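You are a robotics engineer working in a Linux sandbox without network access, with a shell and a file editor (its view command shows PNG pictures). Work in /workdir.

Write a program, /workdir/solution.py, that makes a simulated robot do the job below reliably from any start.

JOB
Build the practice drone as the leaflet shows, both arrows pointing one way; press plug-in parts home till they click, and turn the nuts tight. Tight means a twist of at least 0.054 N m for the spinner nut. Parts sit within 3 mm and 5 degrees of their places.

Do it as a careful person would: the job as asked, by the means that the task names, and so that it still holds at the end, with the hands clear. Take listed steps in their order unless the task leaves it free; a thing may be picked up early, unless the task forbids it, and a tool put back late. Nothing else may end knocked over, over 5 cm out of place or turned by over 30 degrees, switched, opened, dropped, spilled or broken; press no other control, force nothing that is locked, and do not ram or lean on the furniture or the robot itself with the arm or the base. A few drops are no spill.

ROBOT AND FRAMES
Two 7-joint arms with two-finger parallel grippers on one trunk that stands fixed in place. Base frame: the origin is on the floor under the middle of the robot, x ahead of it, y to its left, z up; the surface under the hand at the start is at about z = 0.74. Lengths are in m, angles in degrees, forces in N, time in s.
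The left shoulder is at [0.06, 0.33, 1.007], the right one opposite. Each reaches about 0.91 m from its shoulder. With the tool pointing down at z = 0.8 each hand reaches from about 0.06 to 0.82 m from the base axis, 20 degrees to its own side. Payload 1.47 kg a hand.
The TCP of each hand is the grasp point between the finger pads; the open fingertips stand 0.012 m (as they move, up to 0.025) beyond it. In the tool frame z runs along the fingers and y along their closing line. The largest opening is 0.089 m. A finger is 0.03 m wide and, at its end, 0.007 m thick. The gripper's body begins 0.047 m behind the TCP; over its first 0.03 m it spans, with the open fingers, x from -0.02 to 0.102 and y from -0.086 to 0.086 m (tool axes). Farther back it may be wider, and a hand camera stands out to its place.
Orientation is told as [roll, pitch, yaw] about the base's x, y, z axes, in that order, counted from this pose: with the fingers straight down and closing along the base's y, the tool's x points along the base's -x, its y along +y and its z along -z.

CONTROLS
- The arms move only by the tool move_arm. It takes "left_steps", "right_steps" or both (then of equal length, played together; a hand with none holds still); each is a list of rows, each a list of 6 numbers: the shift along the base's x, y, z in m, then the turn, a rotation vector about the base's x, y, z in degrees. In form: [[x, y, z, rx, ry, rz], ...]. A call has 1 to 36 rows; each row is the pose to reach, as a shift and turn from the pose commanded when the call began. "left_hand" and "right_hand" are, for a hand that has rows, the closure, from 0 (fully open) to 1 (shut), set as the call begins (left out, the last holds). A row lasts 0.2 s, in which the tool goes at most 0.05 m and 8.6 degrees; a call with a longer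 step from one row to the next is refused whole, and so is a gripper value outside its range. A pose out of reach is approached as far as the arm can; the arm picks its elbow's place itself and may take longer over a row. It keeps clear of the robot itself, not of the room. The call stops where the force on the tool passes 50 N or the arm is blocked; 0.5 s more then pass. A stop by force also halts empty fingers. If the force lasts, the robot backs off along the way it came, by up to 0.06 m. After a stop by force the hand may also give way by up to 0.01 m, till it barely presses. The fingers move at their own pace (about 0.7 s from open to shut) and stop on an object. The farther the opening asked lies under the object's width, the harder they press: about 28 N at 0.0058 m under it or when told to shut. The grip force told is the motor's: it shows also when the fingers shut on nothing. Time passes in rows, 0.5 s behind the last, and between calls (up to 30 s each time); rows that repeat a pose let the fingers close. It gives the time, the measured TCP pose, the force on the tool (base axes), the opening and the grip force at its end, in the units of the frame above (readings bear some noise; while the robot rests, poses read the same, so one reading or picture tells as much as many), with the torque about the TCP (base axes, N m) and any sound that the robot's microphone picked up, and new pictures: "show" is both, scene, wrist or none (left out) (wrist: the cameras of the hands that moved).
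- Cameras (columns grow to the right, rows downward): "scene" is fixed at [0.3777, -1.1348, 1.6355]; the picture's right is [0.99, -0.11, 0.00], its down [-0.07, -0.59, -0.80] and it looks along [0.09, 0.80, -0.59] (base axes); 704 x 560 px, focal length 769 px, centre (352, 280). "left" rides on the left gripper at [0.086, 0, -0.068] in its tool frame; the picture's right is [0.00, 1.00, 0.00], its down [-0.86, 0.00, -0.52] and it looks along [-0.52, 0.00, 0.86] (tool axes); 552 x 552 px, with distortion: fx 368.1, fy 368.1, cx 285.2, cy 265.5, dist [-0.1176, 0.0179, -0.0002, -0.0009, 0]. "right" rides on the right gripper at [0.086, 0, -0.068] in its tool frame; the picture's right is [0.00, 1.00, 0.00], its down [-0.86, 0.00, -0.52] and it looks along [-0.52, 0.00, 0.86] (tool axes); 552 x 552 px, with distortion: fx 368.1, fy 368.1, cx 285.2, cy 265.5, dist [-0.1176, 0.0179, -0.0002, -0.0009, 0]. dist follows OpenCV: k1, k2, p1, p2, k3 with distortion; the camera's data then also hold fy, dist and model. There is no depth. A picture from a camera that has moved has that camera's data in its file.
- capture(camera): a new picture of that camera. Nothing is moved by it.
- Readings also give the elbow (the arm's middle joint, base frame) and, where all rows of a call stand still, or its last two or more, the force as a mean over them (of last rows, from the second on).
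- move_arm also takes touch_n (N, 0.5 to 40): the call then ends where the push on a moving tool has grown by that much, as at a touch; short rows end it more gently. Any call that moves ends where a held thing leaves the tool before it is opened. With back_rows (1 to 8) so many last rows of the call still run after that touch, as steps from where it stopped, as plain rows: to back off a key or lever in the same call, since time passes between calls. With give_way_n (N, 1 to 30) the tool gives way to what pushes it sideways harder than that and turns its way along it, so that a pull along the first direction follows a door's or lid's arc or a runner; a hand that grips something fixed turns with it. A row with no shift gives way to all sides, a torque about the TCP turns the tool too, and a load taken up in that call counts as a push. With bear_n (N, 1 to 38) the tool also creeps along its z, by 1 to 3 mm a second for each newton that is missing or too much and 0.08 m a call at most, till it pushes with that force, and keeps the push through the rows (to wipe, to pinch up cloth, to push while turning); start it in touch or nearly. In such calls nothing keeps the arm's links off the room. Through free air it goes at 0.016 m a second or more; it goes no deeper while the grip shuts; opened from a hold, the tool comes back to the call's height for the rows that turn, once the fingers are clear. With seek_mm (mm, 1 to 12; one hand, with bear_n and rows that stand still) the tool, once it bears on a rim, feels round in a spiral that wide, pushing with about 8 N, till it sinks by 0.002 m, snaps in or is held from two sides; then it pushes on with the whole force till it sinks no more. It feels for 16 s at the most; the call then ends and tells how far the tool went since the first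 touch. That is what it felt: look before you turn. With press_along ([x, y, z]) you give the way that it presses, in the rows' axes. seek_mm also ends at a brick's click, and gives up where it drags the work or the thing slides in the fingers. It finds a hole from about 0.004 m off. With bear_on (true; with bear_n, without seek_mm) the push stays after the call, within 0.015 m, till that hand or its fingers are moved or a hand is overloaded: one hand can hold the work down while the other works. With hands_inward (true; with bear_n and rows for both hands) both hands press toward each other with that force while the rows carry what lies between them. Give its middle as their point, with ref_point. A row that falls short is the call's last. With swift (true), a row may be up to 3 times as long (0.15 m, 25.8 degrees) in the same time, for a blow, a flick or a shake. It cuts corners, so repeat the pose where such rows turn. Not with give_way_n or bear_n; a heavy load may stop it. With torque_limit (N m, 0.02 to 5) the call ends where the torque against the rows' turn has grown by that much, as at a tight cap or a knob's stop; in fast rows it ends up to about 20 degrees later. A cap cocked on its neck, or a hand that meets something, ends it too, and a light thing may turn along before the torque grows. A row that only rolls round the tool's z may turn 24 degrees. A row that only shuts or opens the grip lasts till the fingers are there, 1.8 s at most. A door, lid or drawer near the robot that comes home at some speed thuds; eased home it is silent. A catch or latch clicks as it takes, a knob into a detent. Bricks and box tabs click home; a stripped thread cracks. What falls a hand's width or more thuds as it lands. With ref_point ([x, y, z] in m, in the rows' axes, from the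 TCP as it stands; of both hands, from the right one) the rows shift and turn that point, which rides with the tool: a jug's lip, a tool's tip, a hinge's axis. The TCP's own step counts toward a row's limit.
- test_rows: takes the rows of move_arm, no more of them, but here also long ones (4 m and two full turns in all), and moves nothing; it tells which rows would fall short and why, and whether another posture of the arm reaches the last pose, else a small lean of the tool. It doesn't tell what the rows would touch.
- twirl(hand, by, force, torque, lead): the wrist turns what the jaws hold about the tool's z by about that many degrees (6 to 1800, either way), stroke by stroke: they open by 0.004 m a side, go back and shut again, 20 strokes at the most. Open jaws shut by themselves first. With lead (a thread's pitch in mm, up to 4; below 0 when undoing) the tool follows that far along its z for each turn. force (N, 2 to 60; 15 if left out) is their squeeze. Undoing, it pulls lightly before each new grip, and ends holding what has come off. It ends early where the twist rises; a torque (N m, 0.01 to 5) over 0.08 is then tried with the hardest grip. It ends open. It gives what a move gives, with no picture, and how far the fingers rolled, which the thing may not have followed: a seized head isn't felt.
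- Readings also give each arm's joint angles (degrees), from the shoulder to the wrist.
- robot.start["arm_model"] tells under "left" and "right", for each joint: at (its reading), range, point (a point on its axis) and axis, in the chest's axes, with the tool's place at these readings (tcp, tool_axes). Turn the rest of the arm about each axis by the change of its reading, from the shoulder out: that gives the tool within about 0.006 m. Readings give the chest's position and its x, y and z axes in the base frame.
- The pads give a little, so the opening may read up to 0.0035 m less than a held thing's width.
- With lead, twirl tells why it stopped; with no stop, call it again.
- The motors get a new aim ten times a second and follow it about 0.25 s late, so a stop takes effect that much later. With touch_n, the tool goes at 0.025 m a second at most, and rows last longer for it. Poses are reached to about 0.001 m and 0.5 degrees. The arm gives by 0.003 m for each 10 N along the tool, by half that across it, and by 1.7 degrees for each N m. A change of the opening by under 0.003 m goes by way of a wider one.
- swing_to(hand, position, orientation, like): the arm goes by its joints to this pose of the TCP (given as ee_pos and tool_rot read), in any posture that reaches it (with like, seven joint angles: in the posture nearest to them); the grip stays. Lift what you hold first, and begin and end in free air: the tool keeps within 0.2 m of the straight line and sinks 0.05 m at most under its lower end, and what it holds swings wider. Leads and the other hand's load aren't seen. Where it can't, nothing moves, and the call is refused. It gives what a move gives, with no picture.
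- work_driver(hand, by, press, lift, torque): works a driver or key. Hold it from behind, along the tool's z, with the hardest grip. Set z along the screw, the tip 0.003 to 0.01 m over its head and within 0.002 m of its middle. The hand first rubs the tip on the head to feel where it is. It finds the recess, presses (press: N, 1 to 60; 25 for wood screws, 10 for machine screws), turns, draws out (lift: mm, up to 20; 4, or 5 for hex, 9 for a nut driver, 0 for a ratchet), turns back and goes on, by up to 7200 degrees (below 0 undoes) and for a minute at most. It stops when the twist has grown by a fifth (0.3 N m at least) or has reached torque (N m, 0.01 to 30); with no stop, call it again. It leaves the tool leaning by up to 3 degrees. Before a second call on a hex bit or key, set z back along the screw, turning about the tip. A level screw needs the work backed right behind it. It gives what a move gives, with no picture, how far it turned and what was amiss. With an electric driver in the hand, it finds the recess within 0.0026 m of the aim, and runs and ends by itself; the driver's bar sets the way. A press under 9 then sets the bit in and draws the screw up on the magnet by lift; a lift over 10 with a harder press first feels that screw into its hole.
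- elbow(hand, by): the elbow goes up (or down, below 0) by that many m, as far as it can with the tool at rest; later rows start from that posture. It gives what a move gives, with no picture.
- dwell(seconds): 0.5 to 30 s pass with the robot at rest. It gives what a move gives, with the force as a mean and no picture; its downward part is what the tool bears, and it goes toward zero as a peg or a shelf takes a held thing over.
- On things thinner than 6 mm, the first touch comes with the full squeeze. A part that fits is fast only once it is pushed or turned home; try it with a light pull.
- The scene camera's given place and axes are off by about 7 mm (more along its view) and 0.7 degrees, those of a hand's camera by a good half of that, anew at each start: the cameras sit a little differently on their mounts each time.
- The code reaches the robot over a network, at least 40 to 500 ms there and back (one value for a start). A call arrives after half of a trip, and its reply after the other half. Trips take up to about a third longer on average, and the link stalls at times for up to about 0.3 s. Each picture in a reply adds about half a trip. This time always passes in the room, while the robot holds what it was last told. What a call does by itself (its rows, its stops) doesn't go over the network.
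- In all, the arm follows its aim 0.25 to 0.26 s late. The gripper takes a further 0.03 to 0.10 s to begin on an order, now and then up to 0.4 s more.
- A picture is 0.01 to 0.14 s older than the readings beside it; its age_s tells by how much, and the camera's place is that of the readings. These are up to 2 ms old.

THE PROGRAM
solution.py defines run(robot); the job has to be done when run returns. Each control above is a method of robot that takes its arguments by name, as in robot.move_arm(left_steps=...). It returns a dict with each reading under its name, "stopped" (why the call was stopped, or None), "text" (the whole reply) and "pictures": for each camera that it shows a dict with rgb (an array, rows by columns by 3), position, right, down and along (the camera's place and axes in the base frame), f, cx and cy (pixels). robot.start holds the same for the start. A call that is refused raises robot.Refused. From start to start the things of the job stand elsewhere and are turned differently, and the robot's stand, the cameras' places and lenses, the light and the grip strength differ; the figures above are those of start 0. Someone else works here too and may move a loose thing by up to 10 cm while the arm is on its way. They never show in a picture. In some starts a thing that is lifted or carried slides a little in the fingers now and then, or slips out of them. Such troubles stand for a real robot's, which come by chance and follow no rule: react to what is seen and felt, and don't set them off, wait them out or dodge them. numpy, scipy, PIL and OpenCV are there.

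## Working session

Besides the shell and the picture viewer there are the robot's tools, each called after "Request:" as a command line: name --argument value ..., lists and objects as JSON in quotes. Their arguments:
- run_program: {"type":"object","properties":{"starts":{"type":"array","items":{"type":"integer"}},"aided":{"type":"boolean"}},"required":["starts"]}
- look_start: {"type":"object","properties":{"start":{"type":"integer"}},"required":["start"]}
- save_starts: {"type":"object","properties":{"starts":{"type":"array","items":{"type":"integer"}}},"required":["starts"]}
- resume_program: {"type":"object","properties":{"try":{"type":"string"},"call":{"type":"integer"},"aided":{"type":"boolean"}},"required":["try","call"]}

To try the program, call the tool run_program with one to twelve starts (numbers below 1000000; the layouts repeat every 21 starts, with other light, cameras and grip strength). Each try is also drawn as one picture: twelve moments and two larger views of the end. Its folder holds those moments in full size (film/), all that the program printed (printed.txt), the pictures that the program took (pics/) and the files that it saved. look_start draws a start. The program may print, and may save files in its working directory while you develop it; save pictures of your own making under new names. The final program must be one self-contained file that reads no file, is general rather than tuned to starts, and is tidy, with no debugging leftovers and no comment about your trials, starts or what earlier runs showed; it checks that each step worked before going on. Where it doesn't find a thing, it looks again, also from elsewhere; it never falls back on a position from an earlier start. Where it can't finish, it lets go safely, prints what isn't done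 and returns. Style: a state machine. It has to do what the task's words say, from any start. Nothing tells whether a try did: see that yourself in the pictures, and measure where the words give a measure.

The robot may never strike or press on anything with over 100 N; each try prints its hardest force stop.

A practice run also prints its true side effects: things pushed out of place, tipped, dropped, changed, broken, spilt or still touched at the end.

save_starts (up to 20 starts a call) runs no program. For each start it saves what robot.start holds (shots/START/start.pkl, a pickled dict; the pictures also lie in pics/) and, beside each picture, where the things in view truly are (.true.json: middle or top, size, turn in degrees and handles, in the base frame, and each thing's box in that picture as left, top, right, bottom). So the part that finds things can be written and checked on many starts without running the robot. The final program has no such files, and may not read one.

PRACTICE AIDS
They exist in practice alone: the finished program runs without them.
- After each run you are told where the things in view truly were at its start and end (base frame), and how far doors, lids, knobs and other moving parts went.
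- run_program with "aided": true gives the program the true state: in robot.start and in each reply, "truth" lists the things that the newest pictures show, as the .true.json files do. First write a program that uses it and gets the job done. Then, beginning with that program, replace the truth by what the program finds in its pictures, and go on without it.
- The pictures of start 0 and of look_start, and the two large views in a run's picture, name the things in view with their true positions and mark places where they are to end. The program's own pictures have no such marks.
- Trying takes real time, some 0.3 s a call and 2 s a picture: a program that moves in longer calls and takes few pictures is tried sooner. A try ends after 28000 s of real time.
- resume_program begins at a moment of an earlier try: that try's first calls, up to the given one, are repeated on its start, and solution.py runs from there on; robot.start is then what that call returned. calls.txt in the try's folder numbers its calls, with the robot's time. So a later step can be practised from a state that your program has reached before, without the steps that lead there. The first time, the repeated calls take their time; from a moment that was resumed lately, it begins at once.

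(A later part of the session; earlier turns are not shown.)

```bash
cd /workdir && cat src/60_job.py | sed -n 360,700p
```

```text
        return self.carry

    def take_hold(self, tool, width):
        arm = self.arm
        arm.move(raised(tool, arm.aim[2, 3] - tool[2, 3]))
        if arm.creep(tool, 5, pace=3 * MM):
            if arm.pose[2, 3] > tool[2, 3] + 2 * MM:
                self.ground.rough |= relief([Seen(fingers(round(arm.opening / MM))[:2], tool)]) > 0
                raise Bump("the fingers met something")
            arm.move(tool)
        self.close_on(width)

    def close_on(self, width):
        self.arm.stay(4, opening=0)
        if not -4.5 * MM < self.arm.opening - width < 3 * MM:
            raise Setback("the fingers did not close on the part")

    def let_go(self, width):
        self.held = None
        self.arm.stay(3, opening=width + SLACK * 0.7)
        self.arm.rise(CLEAR)

    # ---- states: putting it in its place

    def track_held(self):
        """Takes a picture, and notes it if the part has slid down in the fingers."""
        view = self.arm.look()
        if self.arm.opening < self.plan.grip.width - 5 * MM:
            raise Setback(f"the {self.part.kind.name} has slipped out")
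        self.part.pose = as_sunk(view, self.part.solids, view.tool @ self.held)
        self.held = inverse(view.tool) @ self.part.pose
        return view

    def tool_for(self, pose):
        """The aim that brings the held part to that pose."""
        kind = self.part.kind
        if not kind.period:
            pose = pose @ turn(Z * bearing((inverse(pose) @ self.part.pose)[:3, 0]))
        return pose @ inverse(self.held)

    def carry(self):
        arm, goal = self.arm, self.plan.goal
        self.track_held()
        arm.travel(raised(goal, HOVER) @ self.plan.grip.pose, self.room(self.part), apply(self.held, self.part.kind.points), fast=20 * MM)
        return self.line_up if self.direct else self.set_down

    def set_down(self):
        arm, part = self.arm, self.part
        self.track_held()
        tool = self.tool_for(self.plan.goal)
        if not arm.creep(raised(tool, 6 * MM), 2.5, pace=4 * MM):
            arm.creep(raised(tool, -0.5 * MM), 2.5, pace=MM)
        if arm.pose[2, 3] > tool[2, 3] + 12 * MM:
            self.ground.top &= relief([Part(part.kind, self.plan.goal)]) == 0
            raise Bump("the spot is not free")
        part.pose, part.axis = part.kind.set_on(self.plan.goal, TABLE), self.plan.goal[:3, 2]
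        self.let_go(self.plan.grip.width)
        self.astray = False
        self.relays += 1
        if self.relays > MOST_RELAYS:
            raise GiveUp(f"the {part.kind.name} can't be brought to its place")
        return self.choose

    def line_up(self):
        """Brings the part right over its seat, as the camera sees both."""
        on_frame = inverse(self.frame) @ self.plan.goal
        for _ in range(3):
            view = self.track_held()
            if not self.track_frame([view], [self.part]):
                raise Setback("the frame is not where it was")
            self.plan = self.plan._replace(goal=self.frame @ on_frame)
            tool = raised(self.tool_for(self.plan.goal), HOVER)
            if self.arm.is_at(tool, 3 * MM, 3):
                break
            self.arm.move(tool, fast=8 * MM)
        kind, grip = self.part.kind, self.plan.grip
        slip = place(self.held) - place(inverse(grip.pose))
        cramped = length(slip) > 3 * MM and self.room(self.part).intrusion(raised(tool, -HOVER), grip.width)[0] > 2 * MM
        if cramped or kind is NUT and slip[2] > 2.5 * MM:
            raise Setback(f"the {kind.name} has shifted in the fingers")
        if self.setbacks < 2 and any(self.missed(step, view) for step in self.beneath()[:1]):
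            raise Setback("the motor is not in sight")
        return self.set_nut if kind is NUT else self.insert

    def beneath(self):
        """The steps done on the arm of the step at hand, the motor first."""
        return [step for step in self.done if step.arm and self.todo and step.arm == self.todo[0].arm]

    def missed(self, step, view):
        """Whether the view should show the step's part past the one that is held, and doesn't."""
        others = [self.part, *self.drone([other for other in self.done if other is not step])]
        found = fit([view], step.kind.solids, self.frame @ step.seat, UPRIGHT / 8, others, (5, 3, 2))
        return found.count > 25 and found.score < 0.4

    def insert(self):
        """Lowers the part into its seat."""
        tool = self.tool_for(self.plan.goal)
        depth, force = (0.5 * MM, 3) if self.part.kind in PROPELLERS.values() else (3 * MM, 7)
        self.arm.move(raised(tool, 21 * MM), fast=4 * MM)
        self.arm.creep(raised(tool, -depth), force)
        return self.press_home

    def press_home(self):
        """Works the part down if it isn't yet; a plug-in part till it clicks."""
        arm, kind, tool = self.arm, self.part.kind, self.tool_for(self.plan.goal)

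        def home():
            return arm.pose[2, 3] < tool[2, 3] + 2 * MM if kind in PROPELLERS.values() else self.latched()

        if not home():
            arm.press(12, seek_mm=3)
        if not home():
            arm.press(12, [np.r_[0, 0, 0, Z * 6 * np.sin(k * np.pi / 16)] for k in range(33)])
        if not home():
            self.back_out(tool)
            raise Setback(f"the {kind.name} did not go home")
        self.held, self.seated = None, True
        if kind in THREADED:
            return self.tighten
        self.let_go(self.plan.grip.width)
        return self.check

    def back_out(self, tool):
        """Lifts the part off its seat. One that is nearly home, or brings the drone along, is left there for a new grip."""
        arm, low = self.arm, self.arm.pose
        if low[2, 3] > tool[2, 3] + 3.5 * MM or self.setbacks % 3 == 2:
            arm.rise(HOVER)
            if arm.weigh() < HEAVIEST:
                return
            arm.creep(low, 8)
        self.held, self.seated = None, True

    def set_nut(self):
        """Lowers the nut till the tip of the shaft is well inside it."""
        arm, tool = self.arm, self.tool_for(self.plan.goal)

        def perched():
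            return arm.pose[2, 3] > tool[2, 3] + 5.5 * MM

        arm.move(raised(tool, 14 * MM), fast=4 * MM)
        arm.creep(raised(tool, 3 * MM), 3, pace=MM)
        for width in 2, 3:
            if perched():
                arm.press(8, seek_mm=width)
        if perched():
            arm.rise(HOVER)
            raise Setback("the nut did not go onto its shaft")
        self.held, self.seated = None, True
        return self.tighten

    def regrip(self):
        """Takes hold of the part again, if it is in its seat."""
        part = self.part
        part.pose, self.astray, self.seated = self.seat, True, False
        self.plan = plan_fitting(self.arms, part, self.seat, self.room(part))
        if not self.plan:
            raise Setback(f"the {part.kind.name} is out of reach")
        _, arm, grip, goal = self.plan
        self.use(arm)
        arm.travel(raised(goal @ grip.pose, CLEAR), self.room(), opening=grip.width + SLACK)
        self.track_frame([arm.look()], [part])
        part.pose = moved_to(goal, place(self.seat))
        self.take_hold(raised(part.pose @ grip.pose, 3 * MM), grip.width)
        if part.kind in THREADED:
            self.seated = True
            return self.tighten
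        self.held = inverse(arm.pose) @ part.pose
        return self.press_home

    def straddle_nut(self):
        """Opens the fingers round the nut and sets them upright, just over the propeller."""
        arm = self.arm
        arm.stay(3, opening=NUT.widths[0] + 8 * MM)
        height = (self.seat @ self.plan.grip.pose)[2, 3] + 2 * MM
        arm.move(tool_pose([*arm.aim[:2, 3], height], bearing(arm.aim[:3, 0])))

    def tighten(self):
        """Turns the nut to the torque, with a light squeeze while the thread catches. An early stop is tried twice."""
        turned, stops = 0, 0
        for _ in range(10):
            rolled, tight = self.arm.twirl(900, squeeze=12 if turned < 500 and not stops else 20)
            turned, stops = turned + rolled, stops + 1 if tight else 0
            if self.arm.opening < NUT.widths[0] - 5 * MM:
                self.seated = False
                raise Setback("the nut has left its shaft")
            self.straddle_nut()
            if stops > 1 or tight and turned > 1500:
                return self.press_motor
        raise Setback("the nut does not get tight")

    def press_motor(self):
        """The nut may have drawn the motor out of its catch: turns it back into line, and presses it home beside the nut."""
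        arm = self.arm
        self.close_on(NUT.widths[0])
        if not self.latched():
            arm.move(nudged(arm.aim, np.r_[0, 0, 0, Z * (3.5, 2, 5)[self.setbacks % 3]]))
        arm.stay(3, opening=NUT.widths[0] + 4 * MM)
        arm.press(10)
        if not self.latched():
            arm.press(16)
        arm.rise(CLEAR)
        if not self.latched():
            raise Setback("the motor did not click home again")
        return self.check

    def seen_at_seat(self, step, views):
        """Whether the views show the step's part in its place."""
        if not self.track_frame(views, self.drone([step])[1:]):
            return False
        step = next((other for other in self.done if title(other) == title(step)), step)
        seat = self.frame @ step.seat
        others = self.drone([other for other in self.done if other is not step])
        freedom = np.diag([0.2 * MM, 0.2 * MM, 5 * MM, 0, 0, 5])[[0, 1, 2, 5]]
        found = fit(views, step.kind.solids, seat, freedom, others, (8, 4, 2))
        return found.score > 0.45 and length(place(found.pose) - place(seat)) < 2.5 * MM

    def seen_closely(self, step):
        self.relocate_frame()
        return self.seen_at_seat(step, self.look_at(apply(self.frame @ step.seat, step.kind.middle), 0.2))

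    def check(self):
        """Makes sure by sight and sound that the step is done."""
        step, views = self.todo[0], [self.arm.look()]
        self.part.pose = self.seat
        if step.kind in PROPELLERS.values():
            step = self.as_spun(step, views)
        if not (self.seen_at_seat(step, views) or self.seen_closely(step)):
            self.seated = step.kind in THREADED
            raise Setback(f"the {step.kind.name} is not in its place")
        if not (self.latched() or step.kind in PROPELLERS.values()):
            raise Setback(f"the catch has let go of the {step.kind.name}")
        self.loose = [part for part in self.loose if part is not self.part]
        self.todo, self.done = self.todo[1:], self.done + [step]
        self.setbacks = self.relays = 0
        for arm in self.arms:
            arm.shunned.clear()
        print(f"Fitted: {title(step)}")
        return self.choose

    # ---- states: setbacks and the end

    def recover(self):
        """Frees the hand, putting down what it still holds, and takes the step up again."""
        arm, part = self.arm, self.part
        if self.ground is None:
            return self.survey
        arm.shunned.append(arm.destination)
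        arm.stay()
        if self.held is not None:
            part.pose = arm.pose @ self.held
        if self.held is not None and arm.opening > 2 * MM:
            self.put_back()
        else:
            self.let_go(min(arm.opening, OPEN - SLACK))
        if self.astray:
            part.pose, part.axis = part.kind.set_on(part.pose, TABLE), Z
        arm.park()
        views = self.relocate_frame()
        if self.seated:
            return self.check if part.kind in PROPELLERS.values() else self.regrip
        if self.reopen(self.beneath(), views) or self.bumped:
            self.bumped = self.astray = False
            self.take_stock(self.tour(), self.ground.area)
        return self.search if self.astray else self.choose

    def put_back(self):
        """Stands what the hand holds on a free spot."""
        arm, part = self.arm, self.part
        if arm.opening < self.plan.grip.width - 5 * MM:  # it has slid down and hangs by its thin top
            tips = apply(arm.pose, Z * fingertip(arm.opening))
            part.pose = raised(part.pose, tips[2] + 8 * MM - apply(part.pose, part.kind.points)[:, 2].max())
            self.held = inverse(arm.pose) @ part.pose
        holds = {arm: [self.plan.grip._replace(pose=inverse(self.held), width=arm.opening)]}
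        plan = plan_relay(part, holds, [arm], self.room(part), self.future_room().clearance(), bool)
        if not plan:
            raise GiveUp(f"there is no place to put the {part.kind.name} down")
        self.plan = plan
        self.carry()
        self.set_down()

    def reopen(self, steps, views):
        """Puts those of the steps back on the list whose parts have left their places. Tells whether there are any."""
        gone = [step for step in steps if not self.seen_at_seat(step, views) and not self.seen_closely(step)]
        if not gone:
            return False
        screwed = [step.arm for step in self.done if step.kind in THREADED]
        rotors = [step._replace(kind=ROTORS[step.arm]) for step in gone if step.kind.colour in screwed]
        self.done = [step for step in self.done if title(step) not in map(title, gone)]
        self.todo[:0] = rotors + [step for step in gone if all(step.arm != other.arm for other in rotors)]
        for step in gone:
            if step.kind in PLUGGED:
                self.latches.pop(step.arm or step.kind, None)
        self.repairs += 1
        shut_out = any(step.kind is NUT and step.arm == other.arm for step in self.done for other in gone)
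        if self.repairs > MOST_REPAIRS or shut_out:
            raise GiveUp("not all parts have stayed in their places")
        return True

    def final_check(self):
        """Looks whether all parts have stayed in their places; the canopy hides the controller."""
        if self.reopen([step for step in self.done if step.kind is not CONTROLLER], self.relocate_frame()):
            return self.choose
        self.arm.park()
        print("The drone is built.")
        return None

    def abandon(self, reason):
        """Lowers what the hand still holds till it rests on something, lets go and leaves."""
        print(f"Stopped: {reason}. Not done: {', '.join(map(title, self.todo)) or 'the last check'}.")
        arm = self.arm
        with contextlib.suppress(Setback):
            if self.held is not None:
                arm.creep(raised(arm.aim, TABLE - self.part.kind.bottom(arm.aim @ self.held)), 2.5, pace=4 * MM)
            self.let_go(min(arm.opening, OPEN - SLACK))
            arm.park()


def title(step):
    return step.kind.name + (f" on the {step.arm} arm" if step.arm else "")


def run(robot):
    Job(robot).run()
```

View /workdir/runs/036_start93/film.png

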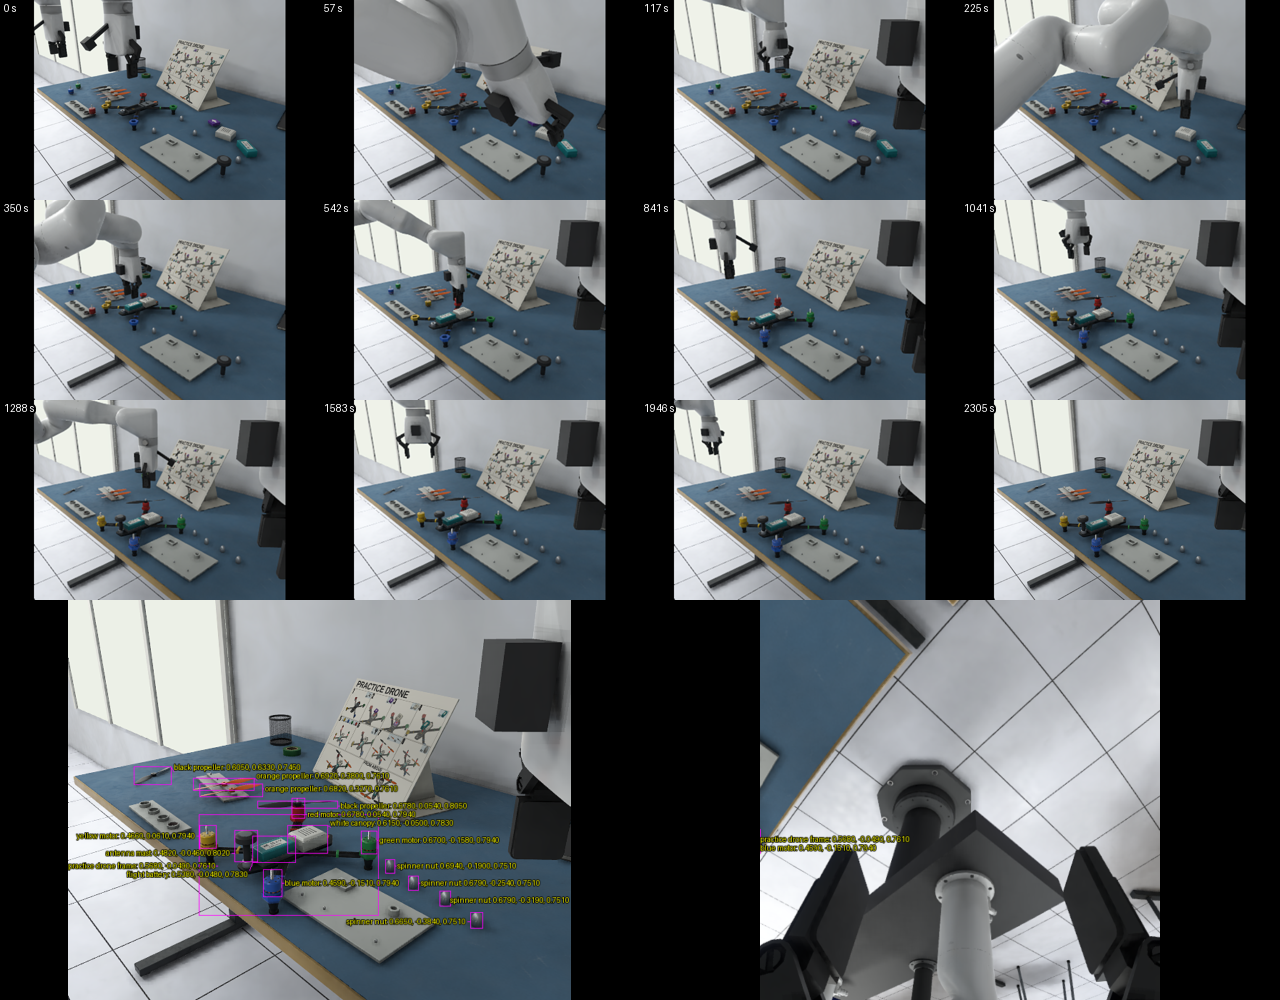

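```bash
cd /workdir && sed -n 700,790p runs/036_start93/trace.txt | grep -v genexpr | cut -c1-190
```

```text
  364 950.0 l move_10  [713.8 486.4 132.9] y-10.1 t0.0 F[1.  0.5 0.4] w16.0 J=[  7  64  -6  69 -21]   
  365 954.9 l move_20  [683.  171.8 132.3] y-41.3 t0.0 F[-0.9 -0.1 -0.1] w16.0 J=[ 16  77 -12  64 -21]   
  366 956.9 l move_6  [677.1 130.8 131.1] y-45.3 t0.0 F[-0.4 -0.2 -1.3] w16.0 J=[ 17  75 -13  65 -21]   
  367 958.4 l move_3  [677.5 129.9 124.1] y-45.5 t0.1 F[-0.2 -0.4  0.3] w16.0 J=[ 17  75 -13  64 -21]   
line_up [black propeller] real 970
  368 959.4 l move_1 {'show': 'wrist'} [677.6 129.8 124.3] y-45.6 t0.1 F[-0.1  0.3  0.1] w16.0 J=[ 17  75 -13  64 -21]   
     fit/track_frame 0.88 n309 d[0.  0.4 0. ][ 0.   0.  -0.1]
     fit/missed 0.85 n34 d[-0.3  0.2 -1.3][ 0.  0. -0.]
insert [black propeller] real 972
  369 961.4 l move_4  [676.  131.3 111.9] y-45.1 t0.0 F[ 0.3 -0.2  0.6] w16.0 J=[ 17  77 -13  63 -20]   
  370 963.7 l move_15 {'touch_n': 3} [676.6 129.2 106.5] y-45.1 t0.0 F[0.2 0.5 0.4] w16.0 J=[ 17  77 -13  62 -20]  the force on the tool changed by as much as was asked 
press_home [black propeller] real 976
  371 971.2 l move_3 {'bear_n': 12, 'seek_mm': 3} [672.6 123.9  89.4] y-45.0 t0.2 F[-0.5  0.3  0.6] w15.7 J=[ 17  78 -13  60 -19]  it sank and bears again, or is held from two sides {'the le
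  372 972.8 l move_3 {'hand': 0.73} [672.8 124.   89.4] y-45.0 t0.2 F[0.6 0.1 0.5] w24.9 J=[ 17  78 -13  60 -19]   
  373 975.7 l move_10  [672.6 124.7 138.6] y-45.1 t0.2 F[0.8 0.8 0.1] w24.9 J=[ 17  76 -12  66 -20]   
check [black propeller] real 990
  374 976.7 l move_1 {'show': 'wrist'} [672.7 124.7 138.8] y-45.0 t0.2 F[-0.7  0.   0.2] w24.9 J=[ 17  76 -12  66 -20]   
     fit/track_frame 0.88 n294 d[-4.6 -4.8  0. ][ 0.   0.  -0.5]
     fit/seen_at_seat 0.16 n165 d[-0.6 -0.  -1.1][0.  0.  0.6]
  375 981.7 l move_19 {'hand': 0.0} [653.1  66.7 242.3] y28.5 t0.1 F[-0.3  0.   0.9] w88.4 J=[ 5 61 -3 81 54]   
  376 982.8 l move_1 {'show': 'wrist'} [653.1  66.7 242.3] y28.5 t0.1 F[ 0.2  0.  -0.1] w88.4 J=[ 5 61 -3 81 54]   
  377 987.8 l move_20 {'hand': 0.0} [569.2 -70.2 242.8] y-84.4 t0.2 F[ 0.6 -0.3  0.3] w88.4 J=[ 25  61 -16  82 -39]   
  378 989.6 l move_5 {'hand': 0.0} [563.1 -78.1 244.8] y-91.2 t0.2 F[-0.5  0.4  0.6] w88.4 J=[ 26  61 -17  82 -44]   
  379 990.7 l move_1 {'show': 'wrist'} [563.2 -77.8 244.5] y-91.2 t0.2 F[ 0.8 -0.6  0.4] w88.4 J=[ 26  61 -17  82 -44]   
     fit/track_frame 0.90 n819 d[-0.1  0.   0. ][0. 0. 0.]
  380 995.7 l move_19 {'hand': 0.0} [687.2 117.8 168.9] y-18.8 t0.3 F[-0.6 -0.7 -0.3] w88.4 J=[10 65 -7 73  4]   
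  381 996.8 l move_1 {'show': 'wrist'} [687.2 117.6 169.3] y-18.8 t0.3 F[-0.6 -0.2  0. ] w88.4 J=[10 65 -7 73  4]   
  382 1001.8 l move_20 {'hand': 0.0} [686.3 158.4 166.1] y-103.0 t29.6 F[ 0.7 -0.1  1.4] w88.4 J=[ 39  72   2  69 -93]   
  383 1003.6 l move_5 {'hand': 0.0} [686.4 160.8 165.5] y-108.5 t30.8 F[-0.2  0.1 -0.2] w88.4 J=[ 40  66   1  75 -98]   
  384 1004.7 l move_1 {'show': 'wrist'} [686.4 160.9 165.3] y-108.4 t30.8 F[-0.3  0.5 -0.4] w88.4 J=[ 40  66   1  75 -98]   
     fit/track_frame 0.89 n742 d[ 0.1 -0.1  0. ][ 0.  0. -0.]
     fit/seen_at_seat 0.20 n310 d[-0.  -0.2  0.6][ 0.   0.  -1.7]
## Trying again: the black propeller is not in its place
recover [black propeller] real 1008
  385 1006.1 l move_1  [686.4 160.9 165.3] y-108.4 t30.8 F[-0.3  0.4  0. ] w88.4 J=[ 40  66   1  75 -98]   
  386 1007.5 l move_3 {'hand': 0.04} [686.7 161.2 165.3] y-108.4 t31.1 F[-0.6 -0.4 -0.1] w85.4 J=[ 40  65   1  75 -98]   
  387 1010.4 l move_10  [686.9 161.6 215.3] y-108.4 t31.1 F[-0.6  0.9  0. ] w85.4 J=[ 40  59   1  82 -96]   
  388 1014.1 l swing  [329.9 599.8 309.7] y45.0 t0.2 F[-0.2 -0.5 -0.3] w85.4 J=[  2 122   0  77   0]   
  389 1019.0 l move_20 {'hand': 0.0} [561.2 221.9 262.7] y33.6 t0.1 F[0.  0.4 0.7] w88.7 J=[ 35 102  -5  71  50]   
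  390 1022.8 l move_11 {'hand': 0.0} [651.7  68.9 240.5] y28.8 t0.3 F[ 0.6  0.1 -0.2] w88.7 J=[ 32  61 -21  83  62]   
  391 1023.8 l move_1 {'show': 'wrist'} [651.8  69.1 240.7] y28.4 t0.3 F[ 0.1  0.7 -0.9] w88.7 J=[ 32  61 -21  83  62]   
  392 1028.8 l move_20 {'hand': 0.0} [568.  -69.3 241.6] y-84.0 t0.1 F[ 0.2  0.3 -0.4] w88.7 J=[ 53  60 -36  87 -30]   
  393 1030.7 l move_5 {'hand': 0.0} [562.3 -78.9 242.4] y-91.4 t0.2 F[ 0.5  0.6 -0.3] w88.7 J=[ 54  60 -36  88 -36]   
  394 1031.7 l move_1 {'show': 'wrist'} [562.7 -78.4 242.2] y-91.3 t0.2 F[-0.2  0.   0.2] w88.7 J=[ 54  60 -36  88 -36]   
     fit/track_frame 0.91 n821 d[0. 0. 0.][ 0.  0. -0.]
     fit/track_frame 0.91 n820 d[-0. -0.  0.][ 0.  0. -0.]
     fit/seen_at_seat 0.61 n163 d[-0.  -0.2 -0.6][0.  0.  0.1]
search [black propeller] real 1024
  395 1037.1 l move_20 {'hand': 0.0} [620.1 111.  244.5] y29.4 t0.3 F[ 0.1  0.4 -0.1] w88.7 J=[ 37  80 -18  76  61]   
  396 1040.8 l move_14 {'hand': 0.0} [655.  226.7 247.7] y102.3 t0.1 F[-0.1 -0.4 -0.5] w88.7 J=[ 21  78 -10  76 118]   
  397 1041.8 l move_1 {'show': 'wrist'} [654.9 226.6 247.7] y102.3 t0.1 F[ 0.4 -0.6  0.8] w88.7 J=[ 21  78 -10  76 118]   
  398 1045.7 l move_14 {'hand': 0.0} [706.2 227.5 247. ] y71.9 t0.1 F[ 0.6  0.7 -0.7] w88.7 J=[ 23  57 -15  84  88]   
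  399 1046.7 l move_1 {'show': 'wrist'} [706.1 227.7 247.1] y72.0 t0.1 F[ 0.5 -0.3  1.3] w88.7 J=[ 23  57 -15  84  88]   
     fit/track_frame 0.89 n563 d[-0.2 -0.3  0. ][0. 0. 0.]
     find black propeller: []
     find black propeller: ['0.70 [671.5 125.5  60.6] y149.8 t3.9']
     find black propeller: ['0.76 [671.1 126.4  62. ] y150.8 t0.0']
choose [black propeller] real 1042
inspect [black propeller] real 1043
     plan aside direct=False None 0.0s
  400 1060.3 l move_20 {'hand': 0.0} [694.4 120.4 184. ] y-17.4 t0.2 F[-0.2  0.5  0.5] w88.7 J=[ 39  60 -29  79  14]   
  401 1061.3 l move_1 {'hand': 0.0} [695.1 120.  182.9] y-18.3 t0.2 F[0.3 1.2 0. ] w88.7 J=[ 39  60 -29  79  13]   
  402 1062.4 l move_1 {'show': 'wrist'} [695.2 120.1 183.1] y-18.3 t0.2 F[ 0.3 -0.1  0. ] w88.7 J=[ 39  60 -29  79  13]   
  403 1067.4 l move_20 {'hand': 0.0} [661.8  89.8 179.1] y66.3 t29.1 F[ 0.1  0.2 -0.9] w88.7 J=[ 18  68 -41  80 112]   
  404 1069.3 l move_5 {'hand': 0.0} [658.5  89.3 178. ] y71.5 t30.7 F[-0.4 -0.3  0.3] w88.7 J=[ 16  64 -41  85 116]   
  405 1070.3 l move_1 {'show': 'wrist'} [658.6  89.4 178.3] y71.5 t30.7 F[-0.8  0.3 -0.2] w88.7 J=[ 16  64 -41  85 116]   
     fit/track_frame 0.80 n715 d[0.2 0.4 0. ][ 0.  0. -0.]
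     find black propeller: ['0.67 [671.9 124.9  59.6] y150.6 t3.4']
     find black propeller: ['0.70 [671.9 124.9  60.4] y150.6 t3.4']
     find black propeller: ['0.73 [672.3 125.1  62. ] y150.6 t0.0']
     plan aside direct=False None 0.0s
make_room [black propeller] real 1063
## Trying again: there is no way to move the black propeller
recover [black propeller] real 1063
  406 1079.1 l move_1  [658.6  89.4 178.3] y71.5 t30.7 F[0.7 1.3 1.1] w88.7 J=[ 16  64 -41  85 116]   
  407 1080.6 l move_3 {'hand': 0.04} [658.6  89.4 178.3] y71.5 t30.7 F[0.3 0.1 0.4] w85.6 J=[ 16  64 -41  85 116]   
  408 1083.4 l move_10  [660.1  88.9 228.9] y71.5 t30.7 F[ 0.   0.9 -0.3] w85.6 J=[ 15  56 -40  91 111]   
  409 1086.6 l swing  [329.5 599.7 310. ] y44.8 t0.1 F[0.6 0.1 0.8] w85.6 J=[ -1 122   0  76   0]   
```

```bash
cd /workdir && cat src/20_vision.py; cat dev/pic.py dev/u1.py dev/u3.py | head -80
```

```text
# ---------------------------------------------------------------- pictures

MOUNT = shift([0.0865, 0, -0.068]) @ turn(Z * 90) @ turn(X * -31.15)
TABLE_RGB = np.array([78, 106, 126])
HUES = {  # hue, its tolerance, least saturation
    "red": (0, 10, 0.42), "orange": (21, 10, 0.5), "yellow": (48, 13, 0.45), "green": (135, 28, 0.3),
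    "teal": (181, 11, 0.45), "blue": (224, 11, 0.5), "purple": (268, 22, 0.3),
}

Seen = namedtuple("Seen", "solids pose")
Edges = namedtuple("Edges", "view points normals pixels found")
Fit = namedtuple("Fit", "pose score count")


def table_pixels(rgb):
    rgb = rgb[::4, ::4].reshape(-1, 3) + 1.0
    blue, green = np.log(rgb[:, 2] / rgb[:, 0]), np.log(rgb[:, 1] / rgb[:, 0])
    return rgb[(blue > 0.25) & (blue < 0.95) & (green > 0.45 * blue) & (green < 0.85 * blue) & (rgb[:, 2] > 50)]


class Lens:
    """What is learnt about one hand camera: its error of mounting and its colour cast."""

    def __init__(self):
        self.error = np.zeros(7)  # shift in mm, turn in degrees, zoom in per cent
        self.gain = np.ones(3)

    def balance(self, views):
        """Sets the gain so that the blue table has the same colour in every camera."""
        self.gain = TABLE_RGB / np.median(np.concatenate([table_pixels(view.rgb[:330]) for view in views]), axis=0)


class View:
    """A picture from a hand camera, with the tool's pose at that moment."""

    def __init__(self, picture, lens, opening):
        self.rgb, self.lens, self.opening = picture["rgb"], lens, opening
        self.focal = np.array([picture["f"], picture.get("fy", picture["f"])])
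        self.centre = np.array([picture["cx"], picture["cy"]])
        self.distortion = np.array(picture.get("dist", np.zeros(5)), float)
        self.given = shift(picture["position"])
        self.given[:3, :3] = Rotation.from_matrix(np.c_[picture["right"], picture["down"], picture["along"]]).as_matrix()
        self.tool = self.given @ inverse(MOUNT)

    @property
    def camera(self):
        return self.given @ shift(self.lens.error[:3] * MM) @ turn(self.lens.error[3:6])

    @property
    def gripper(self):
        return Seen(fingers(round(self.opening / MM), 0.7), self.tool)

    def project(self, points):
        local = apply(inverse(self.camera), points)
        depth = np.maximum(local[..., 2], 1e-3)
        a, b = local[..., 0] / depth, local[..., 1] / depth
        k1, k2, p1, p2 = self.distortion[:4]
        r = a * a + b * b
        bent = 1 + k1 * r + k2 * r * r
        flat = np.stack([a * bent + 2 * p1 * a * b + p2 * (r + 2 * a * a),
                         b * bent + p1 * (r + 2 * b * b) + 2 * p2 * a * b], axis=-1)
        return flat * self.focal * (1 + self.lens.error[6] / 100) + self.centre

    def rays(self, pixels):
        flat = (np.reshape(pixels, (-1, 1, 2)) - self.centre) / (self.focal * (1 + self.lens.error[6] / 100))
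        flat = cv2.undistortPoints(flat, np.eye(3), self.distortion)[:, 0]
        return unit(np.c_[flat, np.ones(len(flat))]) @ self.camera[:3, :3].T

    def holds(self, pixels, border=4):
        return ((pixels > border) & (pixels < np.array(self.rgb.shape[1::-1]) - 1 - border)).all(axis=-1)

    def developed(self):
        """The picture, smoothed and brought to the usual colours and brightness."""
        rgb = self.rgb * self.lens.gain
        table = table_pixels(rgb)
        if len(table) > 1000:
            rgb *= np.clip(TABLE_RGB[2] / np.percentile(table[:, 2], 60), 0.7, 1.5)
        return np.uint16(64 * cv2.GaussianBlur(rgb.astype(np.float32), (0, 0), 0.7))

    @property
    def image(self):
        return self.developed * np.float32(1 / 64)

    @property
    def clear(self):
        """1 where the picture is not covered by the gripper itself."""
        clear = np.ones(self.rgb.shape[:2], np.uint8)
        for solid in fingers(round(self.opening / MM), 2):
            pixels = np.clip(self.project(apply(self.tool, solid.points)), -3000, 3000)
            cv2.fillConvexPoly(clear, cv2.convexHull(pixels.astype(np.int32)), 0)
        clear[-45:] = 0
        return clear

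    def masks(self):
        hue, saturation, value = cv2.split(cv2.cvtColor(self.image / 255, cv2.COLOR_RGB2HSV))
        masks = {name: (abs(wrap(hue - middle)) < spread) & (saturation > least) & (value > 0.14)
                 for name, (middle, spread, least) in HUES.items()}
        masks["table"] = (abs(hue - 205) < 13) & (saturation > 0.24) & (saturation < 0.54) & (value > 0.24)
        masks["black"] = (value < 0.17) | ((value < 0.42) & (saturation < 0.24))
        masks["grey"] = (value > 0.22) & (saturation < 0.24)
        masks["white"] = (value > 0.48) & (saturation < 0.22)
        masks["metal"] = saturation < 0.28
        return {name: np.packbits(mask, axis=1) for name, mask in masks.items()}

    def mask(self, colour):
        return np.unpackbits(self.masks[colour], axis=1, count=self.rgb.shape[1])


def sample(image, pixels):
    flat = np.reshape(pixels, (-1, 2)).astype(np.float32)
    rows = np.resize(flat, (len(flat) // 1024 + 1, 1024, 2))
    values = cv2.remap(image, rows, None, cv2.INTER_LINEAR, borderMode=cv2.BORDER_REPLICATE)
    return values.reshape((-1,) + image.shape[2:])[:len(flat)].reshape(np.shape(pixels)[:-1] + image.shape[2:])


def hidden(view, points, things):
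    covered = np.zeros(len(points), bool)
    for thing in things:
        back = inverse(thing.pose)
        eye, local = apply(back, place(view.camera)), apply(back, points)
        for solid in thing.solids:
            covered |= solid.hides(eye, local)
    return covered


def outline(view, solids, pose, others, spacing=4):
    """Visible points on the outlines of the solids, with their normals in the picture and colours."""
    points, normals, colours = [], [], []
    for solid in solids:
        pixels = np.clip(view.project(apply(pose, solid.points)), -900, 1400)
        ring = cv2.convexHull(pixels.astype(np.float32), returnPoints=False)[:, 0]
        ends = np.roll(ring, -1)
        sides = length(pixels[ends] - pixels[ring]) + 1e-6
        count = max(8, int(sides.sum() / spacing))
        run = np.interp((np.arange(count) + 0.5) / count * sides.sum(), np.r_[0, np.cumsum(sides)], np.arange(len(ring) + 1))
        first, second = ring[run.astype(int)], ends[run.astype(int)]
        points.append(solid.points[first] + (solid.points[second] - solid.points[first]) * (run % 1)[:, None])
        normals.append(unit(pixels[second] - pixels[first])[:, ::-1] * [1, -1])
        colours += [solid.colour] * count
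    points, normals, colours = np.concatenate(points), np.concatenate(normals), np.array(colours)
    pixels = view.project(apply(pose, points))
    keep = view.holds(pixels)
    keep[keep] = ~hidden(view, apply(pose, points[keep]), [Seen(solids, pose), view.gripper, *others])
    if keep.any():
        eye = apply(inverse(pose), place(view.camera))
        past = eye + view.rays(pixels[keep] + 1.5 * normals[keep]) @ pose[:3, :3]
        alike = np.zeros(len(past), bool)
        for solid in solids:
            alike |= solid.hides(eye, past) & (colours[keep] == solid.colour)
        keep[keep] = ~alike
    return points[keep], normals[keep], colours[keep]


def match_edges(view, solids, pose, reach, others=()):
    """Looks along each normal, up to reach pixels, for the edge where that colour ends."""
    points, normals, colours = outline(view, solids, pose, others)
    steps = np.arange(-reach - 4, reach + 5)
    start = view.project(apply(pose, points))
    lines = start[:, None] + normals[:, None] * steps[:, None]
    profile = sample(view.developed, lines) / 64
    slope = length(profile[:, 4:-2] - profile[:, 2:-4])
    inside = np.zeros(lines.shape[:2])
    for colour in set(colours):
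        inside[colours == colour] = sample(view.mask(colour), lines[colours == colour])
    before, after = (inside[:, 1:-7] + inside[:, 2:-6]) / 2, (inside[:, 6:-2] + inside[:, 7:-1]) / 2
    left, middle, right = slope[:, :-2], slope[:, 1:-1], slope[:, 2:]
    merit = np.sqrt(middle) * (0.25 + before * (1.5 - after)) * np.exp(-0.7 * (steps[4:-4] / reach) ** 2)
    merit *= (middle >= left) & (middle > right) & (middle > 7)
    best = np.arange(len(points)), merit.argmax(axis=1)
    bend = np.minimum(left[best] - 2 * middle[best] + right[best], -1e-3)
    offset = steps[4:-4][best[1]] + np.clip((left[best] - right[best]) / (2 * bend), -0.5, 0.5)
    return Edges(view, points, normals, start + normals * offset[:, None], merit[best] > 0)


def misses(edges, pose):
    """How many pixels each found edge lies off the outline at this pose."""
    away = edges.view.project(apply(pose, edges.points)) - edges.pixels
    return (away * edges.normals).sum(axis=1)[edges.found]


ON_TABLE = np.diag([20 * MM, 20 * MM, 0, 0, 0, 30])[[0, 1, 5]]
UPRIGHT = np.diag([20 * MM, 20 * MM, 8 * MM, 0, 0, 30])[[0, 1, 2, 5]]
ANY_WAY = np.diag([20 * MM, 20 * MM, 8 * MM, 10, 10, 30])


def fit(views, solids, pose, freedom=ON_TABLE, others=(), reaches=(10, 5, 3, 2)):
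    """Moves the solids till their outlines lie on the pictures' edges.

    Each row of freedom is a step that they may take, at about its expected size.
    The score is the share of the visible outline that ends on an edge.
    """
    amounts = np.zeros(len(freedom))
    for reach in reaches:
        matches = [match_edges(view, solids, nudged(pose, amounts @ freedom), reach, others) for view in views]

        def errors(trial):
            moved = nudged(pose, trial @ freedom)
            return np.concatenate([misses(edges, moved) for edges in matches] + [trial])

        amounts = least_squares(errors, amounts, loss="cauchy", f_scale=reach / 4, max_nfev=8).x
    pose = nudged(pose, amounts @ freedom)
    count = sum(len(edges.points) for edges in matches)
    hits = sum((abs(misses(edges, pose)) < 1.1).sum() for edges in matches)
    return Fit(pose, hits / max(count, 1), count)


from u1 import *
run=sys.argv[1];ns=[int(x) for x in sys.argv[2:]];ims=[]
for d in stream(run):
    if d['n'] in ns:
        im=cv2.imdecode(d['pic']['rgb'],1)[:,:,::-1].copy();cv2.putText(im,str(d['n']),(5,20),0,.6,(0,255,255),2);ims.append(im)
    if d['n']>max(ns): break
k=min(3,len(ims));ims+=[ims[0]*0]*(-len(ims)%k)
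cv2.imwrite('/workdir/tmp/p.png',np.vstack([np.hstack(ims[i:i+k]) for i in range(0,len(ims),k)]))
from lib import *
def stream(run):
    f=open(f'/workdir/runs/{run}/views.pkl','rb')
    while True:
        try: yield pickle.load(f)
        except EOFError: return
if __name__=='__main__':
    run=sys.argv[1];lo,hi=int(sys.argv[2]),int(sys.argv[3]);pat=sys.argv[4]
    for d in stream(run):
        if lo<=d['n']<=hi:
            t=d['truth']
            items=t if isinstance(t,list) else t
            print(d['n'],[x for x in items if re.search(pat,str(x))][:6] if isinstance(t,list) else str(t)[:600])
from lib import *
import zlib
class R:
    class Refused(Exception): pass
_NAMES={k.name:k for k in KINDS}
def load(path):
    d=pickle.loads(zlib.decompress(open(path,'rb').read()))
    r=R();r.start=dict(pickle.load(open('/workdir/tmp/start.pkl','rb')));r.start.update(d['start']);job=Job(r)
    job.frame,job.held=d['frame'],d['held']
    job.done,job.todo=([Step(_NAMES[n],s,a) for n,s,a in d[key]] for key in('done','todo'))
    job.loose=[Part(_NAMES[n],p) for n,p in d['loose']];job.arm=job.arms[d['arm']]
    for a,v in zip(job.arms,d['arms']): a.lens.error,a.lens.gain,a.aim,a.bias=v
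    job.ground=Ground.__new__(Ground);job.ground.__dict__.update(d['ground'])
    return job
if __name__=='__main__':
    if not os.path.exists('tmp/start.pkl'): pickle.dump(survey(21)[0]['start'],open('tmp/start.pkl','wb'))
    job=load('runs/015_start31/state_0088.pkz');a=job.arms[0]
    print(a.kinematics.limits.T)
    for p in [tool_pose([.585,-.045,.85],-35,55),tool_pose([.607,-.06,.878],-35,31)]+[aimed_at(np.array([x,y,TABLE]),d,h,l) for x,y,d,h,l in SURVEY]:
        print(place(p).round(2),a.kinematics.solve(p)[0].round(),a.strain(p))
    job=load('runs/015_start22/state_0162.pkz')
    goal,b=plan_slide(job.arms,job.frame,job.ground,job.loose);print(place(job.frame),bearing(job.frame[:3,0]),step_between(job.frame,goal))
    for arm,grip in itertools.product(job.arms,frame_grips()):
        print(arm.hand,[(Room(job.ground,job.drone(job.done,f)[1:]+job.loose).intrusion(f@grip.pose,grip.width+SLACK).round(3),arm.strain(f@grip.pose).round()) for f in (job.frame,goal)])
    job=load('runs/015_start34/state_0107.pkz') if os.path.exists('runs/015_start34/state_0107.pkz') else load(sorted(glob.glob('runs/015_start34/state_*'))[1])
    job.choose();p=job.make_plan();print(job.part.kind.name,p.grip.width,p.cost);room=job.room(job.part)
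    for w in (0,4,8,12):
        t=p.goal@p.grip.pose;tips,body=gripper_points(round(p.grip.width/MM+w));tips,body=apply(t,tips),apply(t,body)
        print(w,(under(room.near,tips)-tips[:,2]).max(),(under(room.wide,body)+3*MM-body[:,2]).max())
```

```bash
cd /workdir/dev && python pic.py 036_start93 362 368 374 381 384 402; sed -n 680,700p ../runs/036_start93/trace.txt | grep -v genexpr | cut -c1-170; grep -E "^  371" ../runs/036_start93/trace.txt | cut -c150-500
```

```text
  351 921.5 l move_5 {'hand': 0.0} [727.7 470.2 134.1] y-46.5 t0.0 F[-0.1  0.9  1.1] w89.2 J=[ 15  59 -12  72 -53]   
  352 922.5 l move_1 {'show': 'wrist'} [727.8 470.3 134.3] y-46.4 t0.1 F[-0.6 -0.6  0.4] w89.2 J=[ 15  59 -12  72 -53]   
  353 926.4 l move_14 {'hand': 0.0} [686.4 511.4 133.6] y-46.6 t31.1 F[ 0.  -0.6 -0.4] w89.2 J=[ 34  92  13  44 -80]   
  354 927.4 l move_1 {'show': 'wrist'} [686.5 511.4 133.3] y-46.6 t31.1 F[ 0.7 -0.7 -0.1] w89.2 J=[ 34  92  13  44 -80]   
     find black propeller: ['0.78 [711.9 487.   16. ] y169.4 t0.0']
     plan fit direct=True left cost 21 lean 0 w16 from [711.9 487.   16. ] y169.4 t0.0 to [675.6 130.8  60.5] y134.6 t0.0 0.1s
grasp [black propeller] real 946
  355 933.3 l move_19 {'hand': 0.68} [712.3 488.8  92. ] y-10.6 t0.0 F[ 0.2 -0.1  0.4] w27.4 J=[  8  68  -6  64 -21]   
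  356 935.8 l move_8 {'touch_n': 8, 'hand': 0.68} [711.2 488.4  66.4] y-10.6 t0.1 F[-0.7  0.3  0.2] w27.4 J=[  7  69  -7  61 -21]   
  357 936.8 l move_1 {'show': 'wrist'} [711.2 488.3  67.2] y-10.6 t0.0 F[-0.8 -0.6  0.2] w27.4 J=[  7  69  -7  61 -21]   
     fit/grasp 0.87 n202 d[0.  0.2 0. ][0. 0. 0.]
  358 938.1 l move_1  [713.9 487.   67.1] y-10.2 t0.1 F[-0.1  0.4 -0.2] w27.4 J=[  7  68  -6  61 -20]   
  359 940.3 l move_7 {'touch_n': 5} [713.6 486.6  47.5] y-10.1 t0.1 F[-0.6  0.3  0.4] w27.4 J=[  7  69  -7  59 -20]   
  360 942.1 l move_4 {'hand': 1.0} [713.6 486.5  47.5] y-10.2 t0.0 F[-0.1 -1.3  0.9] w16.0 J=[  7  69  -7  59 -20]   
  361 943.2 l move_1 {'show': 'wrist'} [713.6 486.5  47.5] y-10.2 t0.0 F[0.2 0.  0.1] w16.0 J=[  7  69  -7  59 -20]   
     fit/grasp 0.76 n196 d[ 0.1 -0.3  0. ][ 0.  -0.  -0.2]
  362 945.9 l move_8  [714.3 486.1  79.1] y-10.2 t0.0 F[ 0.  -0.5 -0.8] w16.0 J=[  7  68  -6  62 -20]   
carry [black propeller] real 960
  363 946.9 l move_1 {'show': 'wrist'} [714.3 486.2  79. ] y-10.1 t0.0 F[-0.6 -1.3 -1.1] w16.0 J=[  7  68  -6  63 -20]   
again, or is held from two sides {'the left tool went since the first touch': [-0.0042, -0.0052, -0.0023]}
```

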